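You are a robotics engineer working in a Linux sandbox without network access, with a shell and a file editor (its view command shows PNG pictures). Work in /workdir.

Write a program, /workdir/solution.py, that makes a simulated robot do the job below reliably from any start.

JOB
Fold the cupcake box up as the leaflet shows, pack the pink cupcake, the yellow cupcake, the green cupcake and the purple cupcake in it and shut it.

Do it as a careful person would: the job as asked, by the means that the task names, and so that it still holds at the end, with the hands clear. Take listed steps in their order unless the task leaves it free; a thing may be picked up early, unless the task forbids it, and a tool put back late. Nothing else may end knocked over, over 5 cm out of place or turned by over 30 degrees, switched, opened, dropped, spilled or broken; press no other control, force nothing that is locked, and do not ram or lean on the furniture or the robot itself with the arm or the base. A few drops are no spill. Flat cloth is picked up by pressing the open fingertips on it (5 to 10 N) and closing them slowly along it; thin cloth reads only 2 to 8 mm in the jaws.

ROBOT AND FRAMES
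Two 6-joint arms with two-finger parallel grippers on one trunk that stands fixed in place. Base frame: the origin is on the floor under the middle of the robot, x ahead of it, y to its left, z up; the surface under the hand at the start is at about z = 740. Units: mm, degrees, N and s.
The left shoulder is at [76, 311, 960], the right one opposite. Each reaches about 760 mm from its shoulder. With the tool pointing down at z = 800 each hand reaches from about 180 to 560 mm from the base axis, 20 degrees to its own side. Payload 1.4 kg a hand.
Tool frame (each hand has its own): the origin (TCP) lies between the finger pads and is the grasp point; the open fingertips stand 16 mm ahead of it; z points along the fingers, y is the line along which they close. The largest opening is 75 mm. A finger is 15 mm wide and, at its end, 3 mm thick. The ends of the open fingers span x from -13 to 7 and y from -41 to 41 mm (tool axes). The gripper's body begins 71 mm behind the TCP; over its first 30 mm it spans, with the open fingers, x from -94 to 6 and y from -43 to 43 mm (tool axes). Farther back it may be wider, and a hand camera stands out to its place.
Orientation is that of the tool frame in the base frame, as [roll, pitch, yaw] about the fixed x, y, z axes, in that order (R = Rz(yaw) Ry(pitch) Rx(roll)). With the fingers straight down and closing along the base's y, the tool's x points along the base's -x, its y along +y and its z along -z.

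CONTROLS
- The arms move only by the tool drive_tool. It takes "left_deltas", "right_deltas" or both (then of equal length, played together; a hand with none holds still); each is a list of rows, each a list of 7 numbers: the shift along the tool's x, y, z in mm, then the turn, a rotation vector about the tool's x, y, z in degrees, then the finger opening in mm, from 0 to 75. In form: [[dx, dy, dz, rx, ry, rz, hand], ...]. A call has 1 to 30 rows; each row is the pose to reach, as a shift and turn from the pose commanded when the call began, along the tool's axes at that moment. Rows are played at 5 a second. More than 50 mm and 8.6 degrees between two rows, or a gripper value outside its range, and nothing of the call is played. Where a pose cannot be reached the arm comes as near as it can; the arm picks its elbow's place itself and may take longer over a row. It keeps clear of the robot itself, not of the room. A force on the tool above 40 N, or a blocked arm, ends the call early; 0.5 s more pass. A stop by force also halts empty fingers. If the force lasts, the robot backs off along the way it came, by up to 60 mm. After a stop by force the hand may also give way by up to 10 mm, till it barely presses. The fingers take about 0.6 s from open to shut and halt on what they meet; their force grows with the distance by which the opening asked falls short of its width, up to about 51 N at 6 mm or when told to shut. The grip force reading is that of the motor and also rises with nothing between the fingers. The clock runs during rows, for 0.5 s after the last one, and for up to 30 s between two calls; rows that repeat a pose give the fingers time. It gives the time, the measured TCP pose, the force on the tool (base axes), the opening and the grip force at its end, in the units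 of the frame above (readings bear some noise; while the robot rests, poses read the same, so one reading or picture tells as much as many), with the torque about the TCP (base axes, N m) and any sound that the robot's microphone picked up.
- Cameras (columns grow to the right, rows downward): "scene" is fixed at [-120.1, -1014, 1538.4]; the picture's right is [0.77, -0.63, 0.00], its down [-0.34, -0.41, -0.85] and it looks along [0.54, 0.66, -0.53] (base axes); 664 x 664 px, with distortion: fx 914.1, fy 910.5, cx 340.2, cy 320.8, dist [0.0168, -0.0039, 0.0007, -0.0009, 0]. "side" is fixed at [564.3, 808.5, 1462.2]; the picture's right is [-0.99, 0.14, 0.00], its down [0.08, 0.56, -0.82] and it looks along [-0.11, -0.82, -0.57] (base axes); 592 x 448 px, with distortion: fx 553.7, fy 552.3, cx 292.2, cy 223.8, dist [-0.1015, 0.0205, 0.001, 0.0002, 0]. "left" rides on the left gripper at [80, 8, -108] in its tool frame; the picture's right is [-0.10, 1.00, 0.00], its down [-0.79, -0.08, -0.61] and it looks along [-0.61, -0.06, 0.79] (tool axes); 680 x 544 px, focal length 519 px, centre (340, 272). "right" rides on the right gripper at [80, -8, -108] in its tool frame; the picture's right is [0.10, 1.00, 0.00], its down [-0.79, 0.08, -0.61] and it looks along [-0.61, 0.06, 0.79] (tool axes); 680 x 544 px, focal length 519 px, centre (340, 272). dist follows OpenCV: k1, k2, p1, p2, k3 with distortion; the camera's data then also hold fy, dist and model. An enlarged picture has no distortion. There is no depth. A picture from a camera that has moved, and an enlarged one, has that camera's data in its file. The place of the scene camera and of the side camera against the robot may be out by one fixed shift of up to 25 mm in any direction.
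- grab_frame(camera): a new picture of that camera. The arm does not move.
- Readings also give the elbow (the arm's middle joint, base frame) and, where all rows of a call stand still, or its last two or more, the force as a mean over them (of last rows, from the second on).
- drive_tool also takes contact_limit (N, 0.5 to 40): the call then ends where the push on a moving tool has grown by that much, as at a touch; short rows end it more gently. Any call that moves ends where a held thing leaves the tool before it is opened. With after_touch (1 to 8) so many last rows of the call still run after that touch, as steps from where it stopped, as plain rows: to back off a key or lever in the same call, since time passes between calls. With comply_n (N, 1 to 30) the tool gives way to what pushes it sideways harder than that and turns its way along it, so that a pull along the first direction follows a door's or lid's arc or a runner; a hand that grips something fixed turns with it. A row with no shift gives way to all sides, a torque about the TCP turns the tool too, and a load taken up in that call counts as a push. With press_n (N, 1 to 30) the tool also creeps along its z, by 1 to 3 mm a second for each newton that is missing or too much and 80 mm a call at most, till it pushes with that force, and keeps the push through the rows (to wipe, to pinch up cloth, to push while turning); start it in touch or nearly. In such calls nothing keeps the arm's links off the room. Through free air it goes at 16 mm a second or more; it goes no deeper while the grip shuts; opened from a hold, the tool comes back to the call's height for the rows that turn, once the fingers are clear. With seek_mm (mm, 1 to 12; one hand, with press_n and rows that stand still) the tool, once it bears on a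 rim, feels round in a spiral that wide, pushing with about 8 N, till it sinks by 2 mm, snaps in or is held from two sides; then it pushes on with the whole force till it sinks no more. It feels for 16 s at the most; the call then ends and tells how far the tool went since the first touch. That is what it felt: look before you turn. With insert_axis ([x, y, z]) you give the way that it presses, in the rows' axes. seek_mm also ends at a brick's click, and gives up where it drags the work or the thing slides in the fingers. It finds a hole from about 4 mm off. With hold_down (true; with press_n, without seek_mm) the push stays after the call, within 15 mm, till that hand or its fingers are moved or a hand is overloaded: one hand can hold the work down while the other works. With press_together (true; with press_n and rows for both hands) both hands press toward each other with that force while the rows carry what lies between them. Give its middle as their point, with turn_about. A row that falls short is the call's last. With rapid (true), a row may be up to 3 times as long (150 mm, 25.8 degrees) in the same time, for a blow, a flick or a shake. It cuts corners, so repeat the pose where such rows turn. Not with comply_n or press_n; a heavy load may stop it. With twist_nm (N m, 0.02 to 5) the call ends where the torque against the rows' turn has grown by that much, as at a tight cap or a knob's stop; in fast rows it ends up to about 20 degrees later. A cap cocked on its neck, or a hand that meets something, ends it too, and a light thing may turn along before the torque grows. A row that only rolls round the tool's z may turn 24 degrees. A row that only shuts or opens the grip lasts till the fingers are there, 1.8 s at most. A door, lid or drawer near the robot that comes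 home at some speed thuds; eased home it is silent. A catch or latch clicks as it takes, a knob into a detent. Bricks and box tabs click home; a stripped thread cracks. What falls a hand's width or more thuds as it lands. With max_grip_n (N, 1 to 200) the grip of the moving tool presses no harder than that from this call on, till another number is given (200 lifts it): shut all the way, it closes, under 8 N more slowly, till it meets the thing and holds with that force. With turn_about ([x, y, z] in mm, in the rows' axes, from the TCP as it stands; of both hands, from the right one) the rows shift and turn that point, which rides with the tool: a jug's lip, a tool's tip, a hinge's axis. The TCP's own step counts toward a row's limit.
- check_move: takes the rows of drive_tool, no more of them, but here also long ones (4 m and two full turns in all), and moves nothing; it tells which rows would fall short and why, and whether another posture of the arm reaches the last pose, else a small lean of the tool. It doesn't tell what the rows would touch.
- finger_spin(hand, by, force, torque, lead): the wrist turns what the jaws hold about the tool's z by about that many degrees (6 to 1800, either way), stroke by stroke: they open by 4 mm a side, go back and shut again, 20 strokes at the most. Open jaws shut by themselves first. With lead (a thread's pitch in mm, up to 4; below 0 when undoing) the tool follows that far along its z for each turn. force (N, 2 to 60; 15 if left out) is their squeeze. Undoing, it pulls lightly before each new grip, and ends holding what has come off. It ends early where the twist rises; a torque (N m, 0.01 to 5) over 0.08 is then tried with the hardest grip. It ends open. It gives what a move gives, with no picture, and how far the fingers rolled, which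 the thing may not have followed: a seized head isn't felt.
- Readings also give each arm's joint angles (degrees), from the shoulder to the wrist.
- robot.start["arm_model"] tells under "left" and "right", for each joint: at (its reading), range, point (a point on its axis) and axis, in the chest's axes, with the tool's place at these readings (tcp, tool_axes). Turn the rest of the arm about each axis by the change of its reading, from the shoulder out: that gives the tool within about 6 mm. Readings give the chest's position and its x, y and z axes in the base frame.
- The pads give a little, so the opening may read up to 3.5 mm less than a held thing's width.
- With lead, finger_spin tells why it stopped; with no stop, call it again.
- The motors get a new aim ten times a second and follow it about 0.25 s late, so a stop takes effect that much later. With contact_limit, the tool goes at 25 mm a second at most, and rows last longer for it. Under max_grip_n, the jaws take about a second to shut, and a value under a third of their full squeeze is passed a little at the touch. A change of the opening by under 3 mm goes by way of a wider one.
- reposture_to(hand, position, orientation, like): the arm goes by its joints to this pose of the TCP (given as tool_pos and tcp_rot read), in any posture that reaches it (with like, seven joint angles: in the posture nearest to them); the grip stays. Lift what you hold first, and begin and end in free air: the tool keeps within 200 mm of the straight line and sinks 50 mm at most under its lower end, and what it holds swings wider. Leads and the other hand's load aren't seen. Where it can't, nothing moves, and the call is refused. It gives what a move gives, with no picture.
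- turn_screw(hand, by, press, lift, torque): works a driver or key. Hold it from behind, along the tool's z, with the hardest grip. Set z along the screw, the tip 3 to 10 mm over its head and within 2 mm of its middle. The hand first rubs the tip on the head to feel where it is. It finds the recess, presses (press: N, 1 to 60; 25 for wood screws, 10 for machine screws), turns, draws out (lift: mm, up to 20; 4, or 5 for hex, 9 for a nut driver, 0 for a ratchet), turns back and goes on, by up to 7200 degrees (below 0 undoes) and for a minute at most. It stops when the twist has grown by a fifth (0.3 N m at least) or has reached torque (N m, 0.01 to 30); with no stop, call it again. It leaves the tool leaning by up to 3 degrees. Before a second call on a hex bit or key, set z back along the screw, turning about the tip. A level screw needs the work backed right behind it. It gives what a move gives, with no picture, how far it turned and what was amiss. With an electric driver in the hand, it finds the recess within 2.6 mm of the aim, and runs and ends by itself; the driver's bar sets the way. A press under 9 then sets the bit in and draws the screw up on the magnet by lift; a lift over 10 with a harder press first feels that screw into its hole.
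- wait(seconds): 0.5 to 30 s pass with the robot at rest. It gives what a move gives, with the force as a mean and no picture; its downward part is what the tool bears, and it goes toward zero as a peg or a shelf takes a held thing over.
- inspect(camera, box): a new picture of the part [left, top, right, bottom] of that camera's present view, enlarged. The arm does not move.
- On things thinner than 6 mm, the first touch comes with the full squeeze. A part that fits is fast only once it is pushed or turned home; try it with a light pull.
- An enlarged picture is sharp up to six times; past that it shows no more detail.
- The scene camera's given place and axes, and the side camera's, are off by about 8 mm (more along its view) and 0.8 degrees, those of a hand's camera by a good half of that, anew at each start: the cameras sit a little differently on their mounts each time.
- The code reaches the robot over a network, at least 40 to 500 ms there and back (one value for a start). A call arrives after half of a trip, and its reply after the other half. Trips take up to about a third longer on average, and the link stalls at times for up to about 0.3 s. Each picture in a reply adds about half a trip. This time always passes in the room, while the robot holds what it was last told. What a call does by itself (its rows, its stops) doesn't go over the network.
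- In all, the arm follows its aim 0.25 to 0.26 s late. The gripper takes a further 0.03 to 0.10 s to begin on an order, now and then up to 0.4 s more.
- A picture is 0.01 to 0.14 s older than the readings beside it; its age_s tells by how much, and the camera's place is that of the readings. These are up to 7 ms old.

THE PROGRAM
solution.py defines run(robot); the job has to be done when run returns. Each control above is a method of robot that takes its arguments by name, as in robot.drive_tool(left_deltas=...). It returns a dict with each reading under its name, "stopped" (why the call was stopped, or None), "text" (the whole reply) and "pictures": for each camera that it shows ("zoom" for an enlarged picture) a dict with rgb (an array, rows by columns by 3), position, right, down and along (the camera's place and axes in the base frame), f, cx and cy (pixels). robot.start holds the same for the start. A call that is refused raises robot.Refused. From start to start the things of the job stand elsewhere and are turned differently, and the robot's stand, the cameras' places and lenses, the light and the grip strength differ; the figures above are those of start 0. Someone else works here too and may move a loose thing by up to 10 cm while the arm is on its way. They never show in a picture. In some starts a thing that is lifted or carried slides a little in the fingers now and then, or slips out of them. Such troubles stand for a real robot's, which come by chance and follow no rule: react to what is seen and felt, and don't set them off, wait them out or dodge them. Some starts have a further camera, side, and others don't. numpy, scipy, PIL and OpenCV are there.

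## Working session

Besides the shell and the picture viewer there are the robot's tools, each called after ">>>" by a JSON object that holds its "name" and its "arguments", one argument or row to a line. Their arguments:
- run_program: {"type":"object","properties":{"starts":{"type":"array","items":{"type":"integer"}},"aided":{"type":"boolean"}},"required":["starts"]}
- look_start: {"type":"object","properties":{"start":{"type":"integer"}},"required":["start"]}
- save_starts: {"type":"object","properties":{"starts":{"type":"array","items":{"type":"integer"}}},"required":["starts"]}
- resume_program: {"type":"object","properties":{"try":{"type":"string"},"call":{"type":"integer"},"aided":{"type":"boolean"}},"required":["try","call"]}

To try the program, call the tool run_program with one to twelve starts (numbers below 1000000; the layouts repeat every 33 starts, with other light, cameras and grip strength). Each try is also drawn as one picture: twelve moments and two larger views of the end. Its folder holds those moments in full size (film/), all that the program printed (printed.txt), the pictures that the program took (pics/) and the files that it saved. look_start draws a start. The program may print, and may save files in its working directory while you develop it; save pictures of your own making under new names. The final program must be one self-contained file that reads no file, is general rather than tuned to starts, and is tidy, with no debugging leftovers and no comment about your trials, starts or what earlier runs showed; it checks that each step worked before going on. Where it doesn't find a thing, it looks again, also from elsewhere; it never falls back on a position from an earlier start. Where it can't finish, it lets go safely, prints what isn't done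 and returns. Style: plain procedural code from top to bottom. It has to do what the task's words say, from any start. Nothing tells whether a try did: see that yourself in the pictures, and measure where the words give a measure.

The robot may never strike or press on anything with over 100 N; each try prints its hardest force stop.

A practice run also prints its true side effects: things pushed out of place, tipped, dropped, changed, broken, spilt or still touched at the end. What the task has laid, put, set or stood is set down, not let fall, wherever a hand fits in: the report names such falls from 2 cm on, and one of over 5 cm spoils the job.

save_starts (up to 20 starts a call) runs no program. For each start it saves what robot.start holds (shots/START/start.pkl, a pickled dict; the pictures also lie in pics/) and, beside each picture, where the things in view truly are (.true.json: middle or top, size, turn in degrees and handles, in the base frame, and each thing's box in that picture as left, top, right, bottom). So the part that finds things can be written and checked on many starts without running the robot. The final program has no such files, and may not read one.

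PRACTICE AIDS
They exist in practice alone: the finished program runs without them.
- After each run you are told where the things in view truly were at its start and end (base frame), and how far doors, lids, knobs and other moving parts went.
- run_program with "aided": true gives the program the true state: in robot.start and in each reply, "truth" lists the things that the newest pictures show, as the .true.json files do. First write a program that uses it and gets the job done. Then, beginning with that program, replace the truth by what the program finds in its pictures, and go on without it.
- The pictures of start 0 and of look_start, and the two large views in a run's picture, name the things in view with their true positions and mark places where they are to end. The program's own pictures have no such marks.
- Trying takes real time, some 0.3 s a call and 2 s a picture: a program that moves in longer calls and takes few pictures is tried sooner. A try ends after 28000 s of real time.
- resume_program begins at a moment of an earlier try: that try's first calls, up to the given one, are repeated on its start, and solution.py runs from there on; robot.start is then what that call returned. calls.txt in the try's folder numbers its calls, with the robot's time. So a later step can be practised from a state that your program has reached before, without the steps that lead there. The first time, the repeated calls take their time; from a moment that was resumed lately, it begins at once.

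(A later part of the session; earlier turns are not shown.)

```bash
cd /workdir && sed -n 1,330p src/f_act.py
```

```text
# ---------------------------------------------------------------- motions at the box

GRIPS = [(slant, camera) for slant in (-22, -10, 5, 20, 35) for camera in (1, -1)]
LENGTH = {name: float(((panel["outline"] - panel["crease"]) @ panel["out"]).max()) for name, panel in PANELS.items()}


BOUNDS = {name: (panel["outline"].min(0) - UP * CARD / 2, panel["outline"].max(0) + UP * CARD / 2) for name, panel in PANELS.items()}
# Balls (tool x, y from the pad, z, radius) that cover a finger.
BLADE = np.array([[x, thick / 2, z, radius] for z, thick, radius in ((10, 4, 5), (0, 5, 5), (-10, 6, 5), (-20, 9, 6), (-31, 13, 7), (-44, 18, 9), (-60, 24, 12))
                  for x in np.linspace(6.5 - radius, z - 22.5 + 1.4 * radius, 2 + (10 - z) // 15)])


def box_state(move=np.eye(4), **changes):
    return move, {**BOX["angles"], **changes}


def clearance(motions, states, touched=(), phases=slice(None), cakes=()):
    """How far the hand keeps off the cakes and off the box in each of its states; the fingers may meet the touched panels."""
    T, opening = stacked([motion[phases] for motion in motions])[:2]
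    fingers = [(BLADE[:, :3] + Y * opening[..., None, None] / 2) * [1, side, 1] for side in (1, -1)]
    body = np.broadcast_to(HULL[:-1], opening.shape + HULL[:-1].shape)
    points = np.concatenate([body, *fingers], -2) @ np.swapaxes(T[..., :3, :3], -1, -2) + T[..., None, :3, 3]
    radii = np.r_[RADII[:len(HULL) - 1], BLADE[:, 3], BLADE[:, 3]]
    gaps = np.full(len(motions), 99.0)
    for cake in cakes:
        gaps = np.minimum(gaps, (np.linalg.norm(points - cake - UP * CAKE, axis=-1) - radii - CAKE).min((1, 2)))
    for move, angles in states:
        for name, (low, high) in BOUNDS.items():
            frame = move @ folded(name, angles)
            local = apply(inverse(frame), points)
            gap = np.linalg.norm(np.maximum(np.maximum(low - local, local - high), 0.0), axis=-1) - radii
            lying = frame[2, 2] > 0.98 and apply(frame, high)[2] < 15.0
            gaps = np.minimum(gaps, gap[..., :len(HULL) - 1 if lying or name in touched else None].min((1, 2)))
    return gaps


def clear_of(motions, *states_and_limits):
    """The motions that keep off the box, or else those that come nearest to it."""
    gaps = clearance(motions, *states_and_limits)
    log("   best gap %.0f" % gaps.max()) if gaps.max() < 0 else None
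    return [motion for motion, gap in zip(motions, gaps) if gap >= min(5.0, gaps.max() - 2.0)]


def crease_frame(name, along=0.0):
    """A frame on a panel's crease: x is the way out when the panel lies flat, z the way that it folds."""
    panel = PANELS[name]
    frame = pose(np.stack([panel["out"], -panel["axis"], UP], 1), panel["crease"] - panel["axis"] * along)
    return folded(panel["parent"], BOX["angles"]) @ frame


def framed(frame, motion):
    return [moved(frame, phase) for phase in motion]


def ray(angle):
    return X * cos(angle) + UP * sin(angle)


def finger_step(point, lean, grip, opening, force=NO_FORCE, finger=1):
    """A step, in a crease's frame, with the end of the outer (1) or inner (-1) finger's pad at the point.

    The tool leans outwards; grip gives its slant along the crease, towards its camera, and the camera's side."""
    back, (slant, camera) = ray(90.0 - lean), grip
    T = tool(point + back * 6.5 * abs(sin(slant)), -back * cos(slant) - Y * camera * sin(slant), Y * camera)
    sign = finger * np.sign(T[0, 1])
    return step(shift(-sign * opening / 2 * T[:3, 1]) @ T, opening, force, sign)


def rest_after(angle):
    """About where a crease springs back to after it was folded this far."""
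    return 0.56 * angle - 6.0


def fold_motion(length, angle, top, grip):
    """Slips a finger under a raised flap, pinches it and turns it about its crease."""
    lean = float(np.clip(70.0 - angle, 90.0 - top, 45.0))
    back, level = ray(90.0 - lean), 90.0 - lean
    clearance = np.clip(length * sin(angle) / 3.0 - 1.0, 1.5, 4.0)
    held = min(20.0, (length * sin(angle) - 3.0 * sin(lean) - clearance) / cos(lean) / cos(level - angle))

    def fork(opening, offset=NO_FORCE):
        point = length * ray(angle) + 1.5 * ray(angle - 90.0) - back * held * cos(level - angle)
        return finger_step(point + offset, lean, grip, opening)

    def pinch(a, opening=0.0, force=0.0, lift=0.0):
        return finger_step((length - held) * ray(a) + opening / 2 * ray(a - 90.0) + UP * lift, 90.0 - a, grip, opening, -UP * force)

    rest = rest_after(top) + 10.0
    return [[fork(30.0, X * 22.0 + back * 50.0 + UP * 5.0), fork(30.0, X * 22.0 + back * 12.0)],
            [fork(30.0, X * 22.0), fork(30.0, -X)],
            [fork(opening) for opening in (24.0, 18.0, 13.0, 9.0, 5.0, 0.0)],
            [pinch(a, force=4.0) for a in np.linspace(level, top, 5)],
            [pinch((top + rest) / 2, force=1.0), pinch(rest), pinch(rest, 36.0), pinch(rest, 36.0, lift=50.0)]]


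def fold_task(name, top):
    frame = crease_frame(name) @ shift(-X * 6.0)
    motions = [framed(frame, fold_motion(LENGTH[name], BOX["angles"][name], top, grip)) for grip in GRIPS[:8]]
    return [clear_of(motions, [box_state(**{name: 0.0})])]


def straddle(grip, height, lean, opening, inside, force=NO_FORCE):
    """A step with the jaws astride the front wall, the inner finger this far inside it."""
    return finger_step(np.array([-inside - 3.0, 0.0, height]) + 3.0 * ray(-lean), lean, grip, opening, force, -1)


def seat_phases(grip):
    """The jaws close on both front walls; then they hold lightly and slide down, which puts the tabs into their slots."""
    return [[straddle(grip, 17.0, 0.0, 25.0, 23.5, -UP * 3.0), straddle(grip, 19.0, 0.0, 0.0, 3.3, -UP * 2.0)],
            [straddle(grip, 12.0, 0.0, 0.0, 3.3, -UP * 12.0), straddle(grip, 12.0, 0.0, 0.0, 3.3)],
            [straddle(grip, 12.0, 0.0, 25.0, 15.8), straddle(grip, 15.0, 0.0, OPEN, 60.0), straddle(grip, 90.0, 0.0, OPEN, 60.0)]]


def roll_motion(angle, bend, grip):
    """Stands the front wall up and rolls the inner wall over the ears.

    While the two are in line, the inner finger does it; if the inner wall is bent over, the outer one stands the wall up."""
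    def push(point, lean, opening, force=NO_FORCE):
        return finger_step(point + 3.0 * ray(-lean), lean, grip, opening, force, -1)

    def under(a, offset=NO_FORCE, force=0.0):
        return push(112.0 * ray(a) + 3.5 * ray(a - 90.0) - held * ray(40.0) + offset, 50.0, 0.0, force * ray(a + 90.0))

    def behind(a, offset=NO_FORCE, force=0.0):
        return finger_step(28.0 * ray(a) + 1.5 * ray(a - 90.0) + offset, 46.0, grip, OPEN, force * ray(a + 90.0))

    held = min(22.0, (112.0 * sin(angle) - 8.0) / sin(40.0))
    roll = [push(np.array([-3.0, 0.0, 55.0]) + 38.0 * ray(a), 42.0, opening, 3.5 * ray(a + 90.0) - X)
            for a, opening in ((120.0, 50.0), (150.0, 55.0), (178.0, 60.0))]
    if bend < 45.0 or angle < 35.0:
        start = [[under(angle, X * 25.0 + ray(40.0) * 40.0 + UP * 20.0)], [under(angle, X * 25.0), under(angle, -X * 2.0)]]
        work = [under(a, force=2.5) for a in np.linspace(angle, max(angle, 40.0), 3)[1:]]
        work += [push(92.0 * ray(a) + 1.5 * ray(a - 90.0), lean, opening, 2.5 * ray(a + 90.0))
                 for a, lean, opening in ((56.0, 46.0, 0.0), (73.0, 42.0, 0.0), (90.0, 42.0, 45.0))] + roll
    else:
        start = [[behind(angle, X * 22.0 + ray(44.0) * 75.0)], [behind(angle, X * 15.0), behind(angle)]]
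        work = [behind((angle + 90.0) / 2, force=3.0), behind(90.0, force=6.0), roll[-1]]
    down = [straddle(grip, *state, -UP * 6.0 - X) for state in ((48.0, 25.0, 46.0, 38.0), (35.0, 12.0, 42.0, 38.0), (16.0, 0.0, 42.0, 39.0))]
    return [*start, [], work, [], down, *seat_phases(grip)]


def roll_task():
    angles = BOX["angles"]
    motions = [framed(crease_frame("front"), roll_motion(angles["front"], angles["rim"] + angles["inner"], grip)) for grip in GRIPS[2:8]]
    return [motions, clear_of([motion for x in (-30, 0, 30) for y in (18, 28, 38) for motion in press_motions([x, y, CARD], -UP * 18.0, 0.35)], [box_state()])]


def seat_task():
    return [[framed(crease_frame("front"), [[straddle(grip, 90.0, 0.0, 60.0, 45.0)], [straddle(grip, 40.0, 0.0, 60.0, 45.0)], [], [], [],
                                            [straddle(grip, 18.0, 0.0, 50.0, 40.0)], *seat_phases(grip)]) for grip in GRIPS[2:8]]]


def squeeze_motion(length, angle, top, grip):
    """Folds a standing wall over: the inner finger holds the floor down while the outer one closes on the wall and presses it."""
    inside = min(69.0 - length * cos(angle), 62.0)
    top = min(top, 125.0 + math.degrees(math.asin(min(1.0, (inside - 8.0) * cos(35.0) / length))))

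    def thumb(lean, opening, offset=NO_FORCE, force=0.0):
        return finger_step(np.array([-inside, 0.0, CARD / 2]) + offset, -lean, grip, opening, -UP * force - X * 4.0 * (opening < 45.0), -1)

    def gap(a, lean):
        if a < 90.0 + lean:
            return (inside + length * cos(a)) * cos(lean) + length * sin(a) * sin(lean) + 1.5
        return (inside * sin(a) + 1.5 - 1.5 * cos(a)) / sin(a - lean)

    leans = {a: min(np.interp(a, [min(angle, 70.0), 112.0], [0.0, 35.0]), bearing([inside + 0.78 * length * cos(a), 0.78 * length * sin(a)]))
             for a in np.linspace(angle, top, 10)}
    return [[thumb(0.0, OPEN, X * 6.0 + UP * (length + 25.0)), thumb(0.0, OPEN, X * 6.0 + UP * 14.0)],
            [thumb(0.0, OPEN, UP * 8.0 - X * 2.0), thumb(0.0, OPEN), thumb(0.0, OPEN, force=18.0)], [],
            [thumb(lean, min(OPEN, gap(a, lean) - 1.5), force=18.0) for a, lean in leans.items()],
            [thumb(35.0, 50.0, force=18.0), thumb(10.0, OPEN, force=12.0), thumb(5.0, OPEN), thumb(5.0, OPEN, X * 15.0 + UP * (length + 25.0))]]


def squeeze_task(name, top):
    motions = [framed(crease_frame(name), squeeze_motion(LENGTH[name], BOX["angles"][name], top, grip)) for grip in GRIPS[2:]]
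    return [clear_of(motions, [box_state(**{name: 0.0})])]


def pinch_pose(point, way, slant, camera):
    """The tool reaching along way over a flat panel's edge, with its tips at the point and a finger on either face."""
    return tool(point, rot(UP * slant * camera) @ way, np.cross(UP, way) * camera)


def pinch_motion(poses, back=(), opening=40.0, aside=0.0, force=NO_FORCE):
    """Pinches a panel with the tool at the first pose, takes it through the rest (with a force) and back, and lets go.

    While it is free, the panel's edge stands aside along the tool's y."""
    first, last = (T @ shift(Y * aside) for T in (poses[0], [*poses, *back][-1]))
    return [[step(first @ shift(-UP * 50.0), opening)], [step(first, opening)], [step(poses[0], 0.0)],
            [step(T, 0.0, force * i / (len(poses) - 1)) for i, T in enumerate(poses)][1:],
            [step(T, 0.0) for T in back] + [step(last, opening), step(last @ shift(-UP * 50.0), opening)]]


def wall_motion(wall, along, grip, moves, angles, undo, force):
    """Takes a standing wall by its top, and the box through these moves with the wall at these angles."""
    poses = [M @ folded(wall, {**BOX["angles"], wall: a}) @ wall_pinch(wall, along, *grip) for M, a in zip(moves, angles)]
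    aside = apply(inverse(poses[0]) @ folded(wall, BOX["angles"]), tip_of(wall_pinch(wall, along, *grip, 5.0)))[1]
    return pinch_motion(poses, poses[::-1] if undo else (), aside=aside, force=force)


def wall_pinch(name, along, slant, camera, depth=20.0):
    panel = PANELS[name]
    middle = panel["crease"] + UP * (3.3 if name == "front" else 0.0)
    return pinch_pose(middle + panel["out"] * (LENGTH[name] - depth) + np.abs(panel["axis"]) * along, -panel["out"], slant, camera)


def walls_to_hold():
    """The walls by which the box can be taken."""
    angles = BOX["angles"]
    return [name for name in SIDES if 40.0 < angles[name] < 115.0] + ["front"] * (angles["inner"] > 70.0)


def wall_motions(walls, alongs, moves, unfold=0.0, undo=False, force=NO_FORCE):
    motions = []
    for wall in walls:
        angles = (90.0 if wall == "front" else 93.0 if BOX["angles"][wall] > 75.0 else 80.0) - np.linspace(0.0, unfold, len(moves))
        motions += clear_of([wall_motion(wall, along, grip, moves, angles, undo, force) for along in alongs for grip in GRIPS],
                            [box_state()], [wall, "rim", "inner"] + ["left front ear", "right front ear"] * (wall == "front"), slice(3))
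    return motions


def press_motions(point, force, along=0.0, leans=(14, 24, 34, 44)):
    """Ways to hold the card down at a point with the shut fingertips; the force leans by a share of the tool's lean."""
    motions = []
    for lean, way in [(0, 0)] + [(lean, way) for lean in leans for way in range(0, 360, 45)]:
        for roll in range(0, 360, 90):
            T = tool(point, -UP * cos(lean) - heading(way) * sin(lean), heading(way + roll))
            T = shift(UP * (np.abs(T[2, :2]) @ [6.5, 3.0])) @ T
            above = [step(shift(UP * height) @ T, 0.0) for height in (65.0, 35.0, 10.0)]
            push = force + heading(way) * force[2] * sin(lean * along)
            motions.append([above, [step(T, 0.0), step(T, 0.0, push)], [], [], [step(T, 0.0), above[0]]])
    return motions


def drag_motions(moves, points):
    """Ways to slide the flat card through these moves with the shut fingertips pressed on it at one of the points."""
    motions = []
    for point in np.column_stack([points, np.full(len(points), CARD)]):
        path = np.array([apply(move, point) for move in moves])
        pulls = np.gradient(path, axis=0) * 4.0 * (len(path) - 1) / max(np.linalg.norm(np.diff(path, axis=0), axis=1).sum(), 10.0)
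        if map_value("table", apply(place_pose(BOX["place"]), path)).min() > 12.0:
            for above, press, _, _, leave in press_motions(point, -UP * 7.0, leans=(16, 32)):
                work = [step(shift(spot - point) @ press[0][0], 0.0, pull - UP * 7.0) for spot, pull in zip(path, pulls)]
                motions.append([above, press, [], work, moved(shift(path[-1] - point), leave)])
    return motions


def rim_task(y, force):
    """Presses on the rolled wall's top, with the fingertips' long side across it."""
    motions = press_motions(np.array([0.0, y, 58.0]), -UP * force)
    return [[motion for motion in motions if abs(motion[1][0][0][1, 0]) > 0.7 and motion[1][0][0][2, 2] < -0.96]]


def hold_flat(name, top, sideways=0.0):
    """Ways to hold a flap on the table, clear of the rest of the box as it is tilted about the flap's crease."""
    panel = PANELS[name]
    point = panel["crease"] + panel["out"] * LENGTH[name] * 0.55 + UP * CARD / 2
    points = [point + X * 45.0, point - X * 45.0] if name == "front" else [point]
    return clear_of([motion for point in points for motion in press_motions(point, -UP * 17.0 - panel["out"] * sideways, 0.35)],
                    tipped(name, top)[1::2])


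def lift_motion(length, top, grip):
    """Lifts the edge of a flat part, length beyond the crease, by the friction of the shut tips pushing against it."""
    def at(angle, gap=0.0, height=0.0, push=0.0, down=0.0):
        return finger_step(ray(angle) * (length + 3.0 + gap) + UP * (height - 1.2), -14.0, grip, 0.0, -ray(angle) * push - UP * down)

    arc = [at(a, push=6.5) for a in np.linspace(0.0, top, 8)]
    leave = [at(top * 0.7, push=6.0), at(top * 0.35, push=4.0), at(top * 0.3), at(top * 0.3, 20.0), at(top * 0.3, 20.0, 40.0)]
    return [[at(0.0, 12.0, 50.0)], [at(0.0, 12.0), at(0.0, 12.0, down=5.0), at(0.0, push=8.5, down=5.0)], [], arc, leave]


def lever_task(name, top):
    """Breaks a side wall's crease: one hand holds the wall down, the other lifts the far edge of the flat card."""
    frame = crease_frame(name) @ turn(NO_FORCE, UP * 180.0)
    length = 2.0 * abs(PANELS[name]["crease"][0]) + LENGTH[name]
    return [[framed(frame, lift_motion(length, top, grip)) for grip in GRIPS[:8]],
            hold_flat(name, top, 3.0)]


def tipped(name, top):
    """The states of the box while it is tilted about a flap's crease."""
    panel = PANELS[name]
    return [box_state(turn(panel["crease"], -panel["axis"] * a), **{name: a}) for a in np.linspace(0.0, top, 6)]


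def tilt_task(name, top):
    """Breaks a flap's crease: one hand holds the flap down, the other lifts the box by a standing wall."""
    moves, side = [move for move, _ in tipped(name, top)], name in SIDES
    force = moves[-1][:3, :3] @ (PANELS[name]["out"] * 5.0 + UP * 2.0) * side
    motions = wall_motions(walls_to_hold(), (30, 55) if name == "front" else (-40, 40), moves, 0.7 * top * side, True, force)
    return [motions, hold_flat(name, top)]


def ear_task(name, top):
    """One hand pinches an ear from above and turns it inwards, the other keeps the box from turning along.

    That end of the box is lifted a little, so that the ear does not catch on the flat wall beside it."""
    panel, angle = PANELS[name], BOX["angles"][name]
    up, lift = PANELS[panel["parent"]]["out"], turn(-panel["out"] * 81.5, panel["axis"] * 3.5)
    states = [(angle, 0.0), *((a, np.clip(2.0 - a / 45.0, 0.3, 1.0)) for a in np.linspace(angle, top, 8)), ((top + 90.0) / 2, 0.3), (90.0, 0.0)]
    motions = []
    for slant, camera in GRIPS:
        T = pinch_pose(panel["crease"] + panel["out"] * 42.0 + up * 4.0, -up, slant, camera)
        poses = [between(np.eye(4), lift, share) @ folded(name, {panel["parent"]: 94.0, name: a}) @ T for a, share in states]
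        motions.append(pinch_motion(poses[:9], poses[9:], 30.0, force=-up * 1.5))
    places = [(0, 190), (0, 270)] if "front" in name else [(0, -170), (-50 * up[0], -120), (0, -110)]
    return [clear_of(motions, [box_state()], [name], slice(3, 4)),
            clear_of([motion for x, y in places for motion in press_motions([x, y, CARD], -UP * 10.0)], [box_state()])]


def raise_task(top):
    """Breaks the back wall's crease: one hand holds the tray down, the other lifts the lid by a wing."""
    motions = []
    for wing, ahead in (("left wing", -1), ("right wing", 1)):
        for camera, slant in ((1, 35), (-1, 35), (1, 22), (-1, 22), (-ahead, 44)):
            poses = [folded(wing, {**BOX["angles"], "back": angle}) @ wall_pinch(wing, 15.0, slant * camera * ahead, camera)
                     for angle in [*np.linspace(BOX["angles"]["back"], top, 6), top * 0.7, rest_after(top)]]
            motions.append(pinch_motion(poses[:6], poses[6:], 30.0))
    return [motions, clear_of([motion for x in (-25, 25) for motion in press_motions([x, -10.0, CARD], -UP * 14.0, 0.35)], [box_state()])]


def lid_point(back, lid, radius, off=0.0):
    """A point off the lid's outer face, in the frame of the back wall's crease."""
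    return LENGTH["back"] * ray(back) + radius * ray(back + lid) + (1.5 + off) * ray(back + lid - 90.0)


def lid_step(back, lid, radius, lean, grip, force=0.0, off=0.0):
```

```bash
cd /workdir && sed -n 331,520p src/f_act.py; cat src/f_cake.py
```

```text
    push = force * ray(back + lid + 90.0) - X * 0.5 * (30.0 < lid < 70.0)
    return finger_step(lid_point(back, lid, radius, off) + 3.0 * ray(-lean), lean, grip, 0.0, push, -1)


def bend_motion(back, lid, grip):
    """The shut fingers slip under the lid's end, stand the back wall up against the ears and break the lid's crease."""
    def under(angle, offset=NO_FORCE, force=0.0):
        point = lid_point(angle, lid, LENGTH["lid"] + 1.5) + 7.0 * ray(-50.0) - held * ray(40.0) + offset
        return finger_step(point, 50.0, grip, 0.0, force * ray(angle + 90.0), -1)

    held = min(22.0, (lid_point(back, lid, LENGTH["lid"])[2] - 6.5) / sin(40.0))
    stand = [under(angle, force=0.8) for angle in np.linspace(back, max(back, 42.0 - lid), 3)[1:]]
    stand += [lid_step(*state, 130.0, 48.0, grip, force) for *state, force in ((65.0, lid, 1.0), (88.0, lid, 1.0), (90.0, 14.0, 2.3), (90.0, 26.0, 1.5))]
    leave = [lid_step(*state, 130.0, 50.0, grip, 0.0, off) for *state, off in ((70.0, 16.0, 0.0), (50.0, 10.0, 0.0), (40.0, 6.0, 15.0))]
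    return [[under(back, X * 25.0 + ray(40.0) * 40.0 + UP * 30.0)], [under(back, X * 25.0), under(back, -X * 2.0)], [],
            stand, leave + [step(shift(X * 40.0 + UP * 40.0) @ leave[-1][0], 0.0)]]


def bend_task():
    angles = BOX["angles"]
    holds = [motion for x in (-40, -20, 20, 40) for y in (-30, -15, 0) for motion in press_motions([x, y, CARD], -UP * 16.0, 0.35)]
    return [[framed(crease_frame("back"), bend_motion(angles["back"], angles["lid"], grip)) for grip in GRIPS[:8]],
            clear_of(holds, [box_state(back=90.0, lid=12.0)])]


def tuck_states(flap):
    """The lid's and its flap's angle while the flap is tucked in, and the force that the flap then takes."""
    states = [(61.0, flap), (63.0, (2.0 * flap + 108.0) / 3.0), (65.0, (flap + 216.0) / 3.0), (67.0, 108.0), (74.0, 106.0), (81.0, 104.0)]
    return [(lid, angle, min(5.0, (angle - flap) / 11.0)) for lid, angle in states]


def shut_motion(back, lid, flap, grip):
    """The shut fingers push the lid over; then one stays on it while the other backs the box up against the tucking hand."""
    def astride(angle, forward=0.0, down=1.2, behind=3.5, height=43.0):
        point = lid_point(90.0, angle, 55.0) + X * 2.0
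        span = X * behind + UP * height - point
        return finger_step(point, bearing([span[0], -span[2]]), grip, np.linalg.norm(span), -X * forward - UP * down, -1)

    near = lid_step(back, lid, 130.0, 50.0, grip, off=25.0)
    over = [lid_step(max(back, 62.0), lid + 3.0, 110.0, 50.0, grip, 0.7), lid_step(max(back, 76.0), lid + 10.0, 80.0, 48.0, grip, 0.9),
            lid_step(90.0, max(lid + 10.0, 28.0), 65.0, 45.0, grip, 1.2), lid_step(90.0, max(lid, 56.0), 55.0, 20.0, grip, 1.5)]
    return [[step(shift(X * 30.0 + UP * 50.0) @ near[0], 0.0)], [near, lid_step(back, lid, 130.0, 50.0, grip, off=4.0)],
            over + [astride(57.0, 0.8, 1.2, 16.0, 66.0), astride(58.0, 0.8, 1.2, 14.0), astride(58.0, 0.8)],
            [astride(angle, 0.8 + 0.6 * force * sin(angle + bent - 90.0)) for angle, bent, force in tuck_states(flap)] + [astride(83.0, 0.5, 4.0)],
            [astride(85.0, 0.0, 5.0, 15.0), astride(85.0, 0.0, 0.0, 15.0), step(shift(UP * 60.0) @ astride(85.0, behind=15.0)[0], OPEN)]]


def tuck_motion(flap, grip):
    """The shut fingers back the front wall up while the lid comes over, and then push the lid's flap in behind it."""
    def at(point, force=NO_FORCE):
        return finger_step(point + X * 3.0, 40.0, grip, 0.0, force, -1)

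    def on_flap(lid, angle, force=0.0, off=0.0):
        root = X * (LENGTH["lid"] * sin(lid) - 163.0) + UP * (LENGTH["back"] + LENGTH["lid"] * cos(lid))
        return at(root + 30.0 * ray(90.0 - lid - angle) + (1.5 + off) * ray(180.0 - lid - angle), force * ray(-lid - angle))

    return [[at(X * 40.0 + UP * 100.0), at(X * 15.0 + UP * 42.0)], [at(X * 1.5 + UP * 42.0)],
            [at(X * 45.0 + UP * 50.0), at(X * 55.0 + UP * 150.0), on_flap(58.0, flap, off=18.0)],
            [on_flap(*state) for state in tuck_states(flap)] + [at(X * 3.0 + UP * 70.0)],
            [at(X * 45.0 + UP * 110.0)]]


def shut_task():
    back, lid, flap = (BOX["angles"][name] for name in ("back", "lid", "flap"))
    return [[framed(crease_frame("back"), shut_motion(back, lid, flap, grip)) for grip in GRIPS[:8]],
            [framed(crease_frame("front"), tuck_motion(flap, grip)) for grip in GRIPS[:8]]]


# ---------------------------------------------------------------- carrying the motions out

def hold_still(robot, seconds):
    while seconds >= 0.5:
        robot.wait(seconds=min(seconds, 30.0))
        seconds -= 30.0


def make_way(robot, hand):
    if ARM[hand]["watches"] is None:
        park(robot, hand)


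def lowest(T, opening):
    return apply(T, [[x, side * (opening / 2 + y), 16.0] for x in (-6.5, 6.5) for y in (0.0, 3.0) for side in (-1, 1)])[:, 2].min()


def feel_table(robot, hand, target):
    """Touches the table below a step. Returns how much higher the arm's readings put it than it is."""
    T, opening, _, finger = target
    if map_value("table", tip_of(T)[None])[0] < 25.0:
        return 0.0
    T = shift(UP * (TABLE_Z - lowest(T, opening))) @ T
    drive(robot, hand, [step(shift(UP * 8.0) @ T, opening)], 0.3)
    drive(robot, hand, [step(T, opening, -UP * 5.0, finger)], 0.12, rest=1); log("   felt %.1f" % (lowest(tool_pose(hand), opening) - TABLE_Z))
    return float(np.clip(lowest(tool_pose(hand), opening) - TABLE_Z + 0.7, -6.0, 6.0))


def perform(robot, task, hold=0.0, pace=0.5, early=False, feel=False):
    """Does a task: the worker comes near, takes hold, works and leaves, while the helper, if any, holds the box down.

    With early the helper lets go first; with feel the worker feels for the table before it slips under the card."""
    hand, (above, near, take, work, leave, *alone), *help = prepare(task)
    helper = OTHER[hand]
    make_way(robot, helper)
    if help:
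        make_way(robot, hand)
        travel(robot, helper, help[0][0][0])
        drive(robot, helper, help[0][0][1:], 0.6)
        drive(robot, helper, help[0][1], 0.2); say("hold", helper)
    travel(robot, hand, above[0])
    drive(robot, hand, above[1:], 0.6)
    if feel:
        lift = shift(UP * feel_table(robot, hand, near[0]))
        near, take, work = (moved(lift, phase) for phase in (near, take, work))
    drive(robot, hand, near, 0.18); say("near", hand)
    if take:
        drive(robot, hand, take, 0.2, rest=3); say("take", hand)
    drive_together(robot, {hand: work, helper: help[0][3]} if help and help[0][3] else {hand: work}, pace); say("work", hand, *[helper] * len(help))
    hold_still(robot, hold)
    if early:
        drive(robot, hand, leave[:1], rest=2)
        drive(robot, helper, help[0][4], 0.3)
    drive(robot, hand, leave, 0.5); say("left", hand)
    if help and not early:
        drive(robot, helper, help[0][4], 0.3)
    for steps, squeeze in zip(alone, (200, 200, 8, 200)):
        make_way(robot, helper)
        drive(robot, hand, steps, 0.25, rest=4, max_grip_n=squeeze); say("alone", hand)
    park(robot, hand)


def shut_lid(robot, task):
    hand, (above, near, over, follow, press), (beside, back_up, reach, tuck, away) = prepare(task)
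    helper = OTHER[hand]
    make_way(robot, hand)
    travel(robot, helper, beside[0])
    drive(robot, helper, beside[1:] + back_up, 0.25); say("hold", helper)
    travel(robot, hand, above[0])
    drive(robot, hand, near + over, 0.22); say("over", hand)
    drive(robot, helper, reach, 0.4); say("reach", helper)
    drive_together(robot, {hand: follow, helper: tuck}, 0.15); say("tuck", hand, helper)
    drive(robot, helper, away, 0.4)
    drive(robot, hand, press, 0.2); say("press", hand)


def carry_tasks(way):
    """Tasks that take the box some of this way, the best first: by a wall that stands, or else by pressing on the card."""
    here = BOX["place"]
    for share in (1.0, 0.7, 0.5, 0.3):
        parts = [way * share]
        if not walls_to_hold() and np.linalg.norm(way[:2]) > 25.0:
            parts.append(way * share * [1, 1, 0])
        for part in parts:
            moves = [inverse(place_pose(here)) @ place_pose(here + part * t) for t in np.linspace(0, 1, 7)]
            if walls_to_hold():
                yield part, [wall_motions(walls_to_hold(), (-35, 35), moves)]
            elif abs(part[2]) < 3.0:
                yield part, [drag_motions(moves, [(0, 30)])]
            else:
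                yield part, [drag_motions(moves, [(50, -110), (-50, -110), (0, -165)]), drag_motions(moves, [(50, 110), (-50, 110), (0, 200), (0, 275)])]
                yield part, [drag_motions(moves, [(105 * side, y) for y in (-110, 0, 110)]) for side in (-1, 1)]


def carry(robot, goal, tolerance):
    """Slides the box to a place, in several goes if need be."""
    for goes in range(5):
        way = goal - BOX["place"]
        way[2] = wrap(way[2])
        if way_length(way, 0.0) < tolerance:
            return
        for part, task in carry_tasks(way):
            if all(task) and best_way([stacked(motions) for motions in task], place_pose(BOX["place"]), SIDE)[0] > 2.0:
                break
        else:
            if goes:
                return
            raise Trouble("the box cannot be moved that way")
        perform(robot, task, pace=0.5 if walls_to_hold() else 0.35)
        BOX["place"] = BOX["place"] + part; wanted = BOX["place"]
        look(robot); log("   carried", len(task), BOX["place"].round(), "for", wanted.round())
        tolerance += 30.0


# ---------------------------------------------------------------- the cupcakes

SLOTS = [np.array([x, y, CARD]) for y in (39.0, -25.0) for x in (-32.0, 32.0)]
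SLANTS = (0, 12, 24, 35, 44, 50, 53, 55)
RELEASE = 54.0
WORK = np.array([400.0, -100.0, TABLE_Z])  # about where both arms reach the box


def packed(colour):
    return np.abs(apply(inverse(place_pose(BOX["place"])), CAKES[colour])[:2]).max() < 66.0


def cake_centre(slant):
    """Where in the tool's frame a cupcake is held: nearer the tips if the hand must stretch for it."""
    return np.array([-3.0, 0.0, 6.0] if slant < 40 else [-6.0, 0.0, 8.0])


def cake_motions(point, slant, opening):
    """Ways down to a cupcake that stands at the point, with the jaws level round its widest part."""
    motions = []
    for camera in map(heading, range(0, 360, 10)):
        T = tool(NO_FORCE, -camera * sin(slant) - UP * cos(slant), camera)
        T = shift(point + UP * (20.0 if slant < 40 else 25.0) - apply(T, cake_centre(slant))) @ T
        motions.append([[step(shift(UP * height) @ T, opening) for height in (50.0, 25.0, 0.0)]])
    return motions


def best_grasp(hand, point, slant, opening, others):
    """The margin and the tool pose that suit a cupcake at the point best, between the box and the others."""
    B = place_pose(BOX["place"])
    motions = cake_motions(apply(inverse(B), point), slant, opening)
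    gaps = clearance(motions, [box_state()], cakes=[apply(inverse(B), other) for other in others])
    margins = np.minimum(ease(hand, stacked(motions), B, others)[0], 3.0 * gaps + 3.0)
    return margins.max(), B @ motions[margins.argmax()][0][-1][0]


def best_transfer(start, goal, others):
    """The margin, the hand and the slant for taking a cupcake from start to goal."""
    ways = [(min(best_grasp(hand, start, slant, OPEN, others)[0], best_grasp(hand, goal, slant, RELEASE, others)[0], 12.0), hand, slant)
            for hand in SIDE for slant in SLANTS]
    return max(ways, key=lambda way: way[0] - 0.05 * way[2])


def cake_route(hand, start, end, others):
    """Tool poses that carry a cupcake low over the table, rising only to pass the box and the other cupcakes."""
    a, b = joints_at(hand, start), joints_at(hand, end)
    tops = np.vstack([apply(place_pose(BOX["place"]) @ folded(name, BOX["angles"]), points) for name, (points, _) in EDGES.items()]
                     + [other + UP * 2.0 * CAKE for other in others])
    radii, poses = np.r_[RADII[:len(HULL) - 1], CAKE][:, None], []
    for share in np.linspace(0.0, 1.0, 2 + int(np.abs((b - a) * [4, 3, 2, 1, 1, 1]).max() / 8.0)):
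        T = ARM[hand]["base"] @ chain(hand, a + (b - a) * share)[0]
        balls = apply(T, np.vstack([HULL[:-1], cake_centre(0)]))[:, None]
        near = np.linalg.norm((tops - balls)[..., :2], axis=-1) < radii + 55.0
        poses.append(shift(UP * (np.where(near, tops[:, 2], TABLE_Z) + radii + 14.0 - balls[..., 2]).max()) @ T)
    return poses


def spot_cake(robot, colour):
    """Looks for a cupcake from the resting hands and the fixed cameras, and then with the hands aimed elsewhere."""
    for target in ([*CAKES.get(colour, X * 450.0)[:2], TABLE_Z], [450, 250, TABLE_Z], [450, -250, TABLE_Z], [600, 0, TABLE_Z], [300, 0, TABLE_Z]):
        for hand in SIDE:
            park(robot, hand, np.array(target, float))
        spot = find_cake([grab(robot, camera) for camera in CAMERAS], colour)
        if spot is not None:
            CAKES[colour] = spot
            return
    raise Trouble("the %s cupcake is not to be seen" % colour)


def cake_offset(robot, hand, colour):
    """How far a cupcake is from where it should be, as a hand's camera sees it; None if it does not.

    A camera that looks almost level tells only the offset across its line of sight."""
    view = grab(robot, hand)
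    spot = find_cake([view], colour)
    if spot is None:
        return None
    miss, sight = spot - CAKES[colour], unit(spot + UP * FROSTING_HEIGHT - view["C"][:3, 3])
    if sight[2] < -0.65:
        return miss
    sideways = unit(np.cross(UP, sight))
    return sideways * (miss @ sideways)


def hover(robot, colour, goal, others):
    """Brings a hand over a cupcake till its camera shows it under the fingers. Returns the hand and its poses to pick and put."""
    for _ in range(4):
        margin, hand, slant = best_transfer(CAKES[colour], goal, others)
        log("   transfer", colour, CAKES[colour], goal, hand, slant, "margin %.0f" % margin)
        if margin < -5.5:
            raise Trouble("the %s cupcake is out of reach" % colour)
        pick = best_grasp(hand, CAKES[colour], slant, OPEN, others)[1]
        make_way(robot, OTHER[hand])
        travel(robot, hand, step(shift(UP * 60.0) @ pick, OPEN))
        miss = cake_offset(robot, hand, colour); log("      miss", miss)
        if miss is not None and np.linalg.norm(miss) < 12.0:
            return hand, shift(miss) @ pick, best_grasp(hand, goal, slant, RELEASE, others)[1]
        if miss is None or slant > 40:
            spot_cake(robot, colour)
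        else:
            CAKES[colour] = CAKES[colour] + miss
    raise Trouble("the %s cupcake is not where it seems to be" % colour)


def set_down(robot, hand, put):
    drive(robot, hand, [step(shift(UP * 15.0) @ put, 0.0)], 0.3)
    drive(robot, hand, [step(put, 0.0, -UP * 2.0)], 0.12, rest=2); say("down", hand)
    drive(robot, hand, [step(put, 0.0), step(put, RELEASE)], rest=3)
    drive(robot, hand, [step(shift(UP * 70.0) @ put, RELEASE)], 0.3, max_grip_n=200)


def transfer(robot, colour, goal):
    """Picks a cupcake up and sets it down at the goal."""
    others = [spot for other, spot in CAKES.items() if other != colour]
    hand, pick, put = hover(robot, colour, goal, others)
    drive(robot, hand, [step(shift(UP * 45.0) @ pick, OPEN), step(pick, OPEN)], 0.3, rest=1); say("at", hand)
    drive(robot, hand, [step(pick, 0.0)], rest=8, max_grip_n=8); say("grip", hand)
    poses = cake_route(hand, pick, put, others)
    for part, pace in ((poses[:1], 0.3), (poses, 0.6)):
        if jaw_gap(hand) < 20.0:
            raise Trouble("the %s cupcake is not in the hand" % colour)
        drive(robot, hand, [step(T, 0.0) for T in part], pace, rest=2); say("over", hand)
    if jaw_gap(hand) < 20.0:
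        raise Trouble("the %s cupcake slipped from the hand" % colour)
    set_down(robot, hand, put)
    CAKES[colour] = goal


def suits_packing(places):
    """Whether, at each place, the tray is near the cupcakes' arm and the lid on the far side from them."""
    middle = np.mean([spot for colour, spot in CAKES.items() if not packed(colour)], axis=0)
    hand = "left" if middle[1] > 0 else "right"
    towards = np.degrees(np.arctan2(middle[1] - places[:, 1], middle[0] - places[:, 0]))
    return (np.abs(wrap(towards - places[:, 2] + 90.0)) < 80.0) & (np.linalg.norm(places[:, :2] - shoulder(hand)[:2], axis=1) < 530.0)


def spot_aside(colour):
    """A free spot for a cupcake, easy to reach and far from where the box is folded; None if it stands well enough."""
    def merit(points):
        reach = np.min([np.linalg.norm(points[..., :2] - shoulder(hand)[:2], axis=-1) for hand in SIDE], axis=0)
        return np.linalg.norm((points - WORK)[..., :2], axis=-1).clip(max=460.0) - 1.5 * np.maximum(reach - 520.0, 0.0)

    here, others = CAKES[colour], [spot for other, spot in CAKES.items() if other != colour]
    spots = np.column_stack([MAP_POINTS[::5, ::5].reshape(-1, 2), np.full(MAP_POINTS[::5, ::5, 0].size, TABLE_Z)])
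    crowd = np.vstack([apply(place_pose(BOX["place"]), box_points(BOX["angles"])), *others])
    free = (map_value("table", spots) > 45.0) & (map_value("tall", spots) > 70.0) & (spots[:, 0] > 230.0) & (spots[:, 1] * (here[1] - WORK[1]) > 0)
    spots = spots[free & (np.linalg.norm((spots[:, None] - crowd)[..., :2], axis=-1).min(1) > 78.0) & (merit(spots) > merit(here) + 60.0)]
    pick = max(best_grasp(hand, here, slant, OPEN, others)[0] for hand in SIDE for slant in SLANTS)
    for spot in spots[np.argsort(0.05 * np.linalg.norm(spots - here, axis=1) - merit(spots))][:120:4]:
        if best_transfer(here, spot, others)[0] > min(3.0, pick - 1.0):
            return spot
    return None
```

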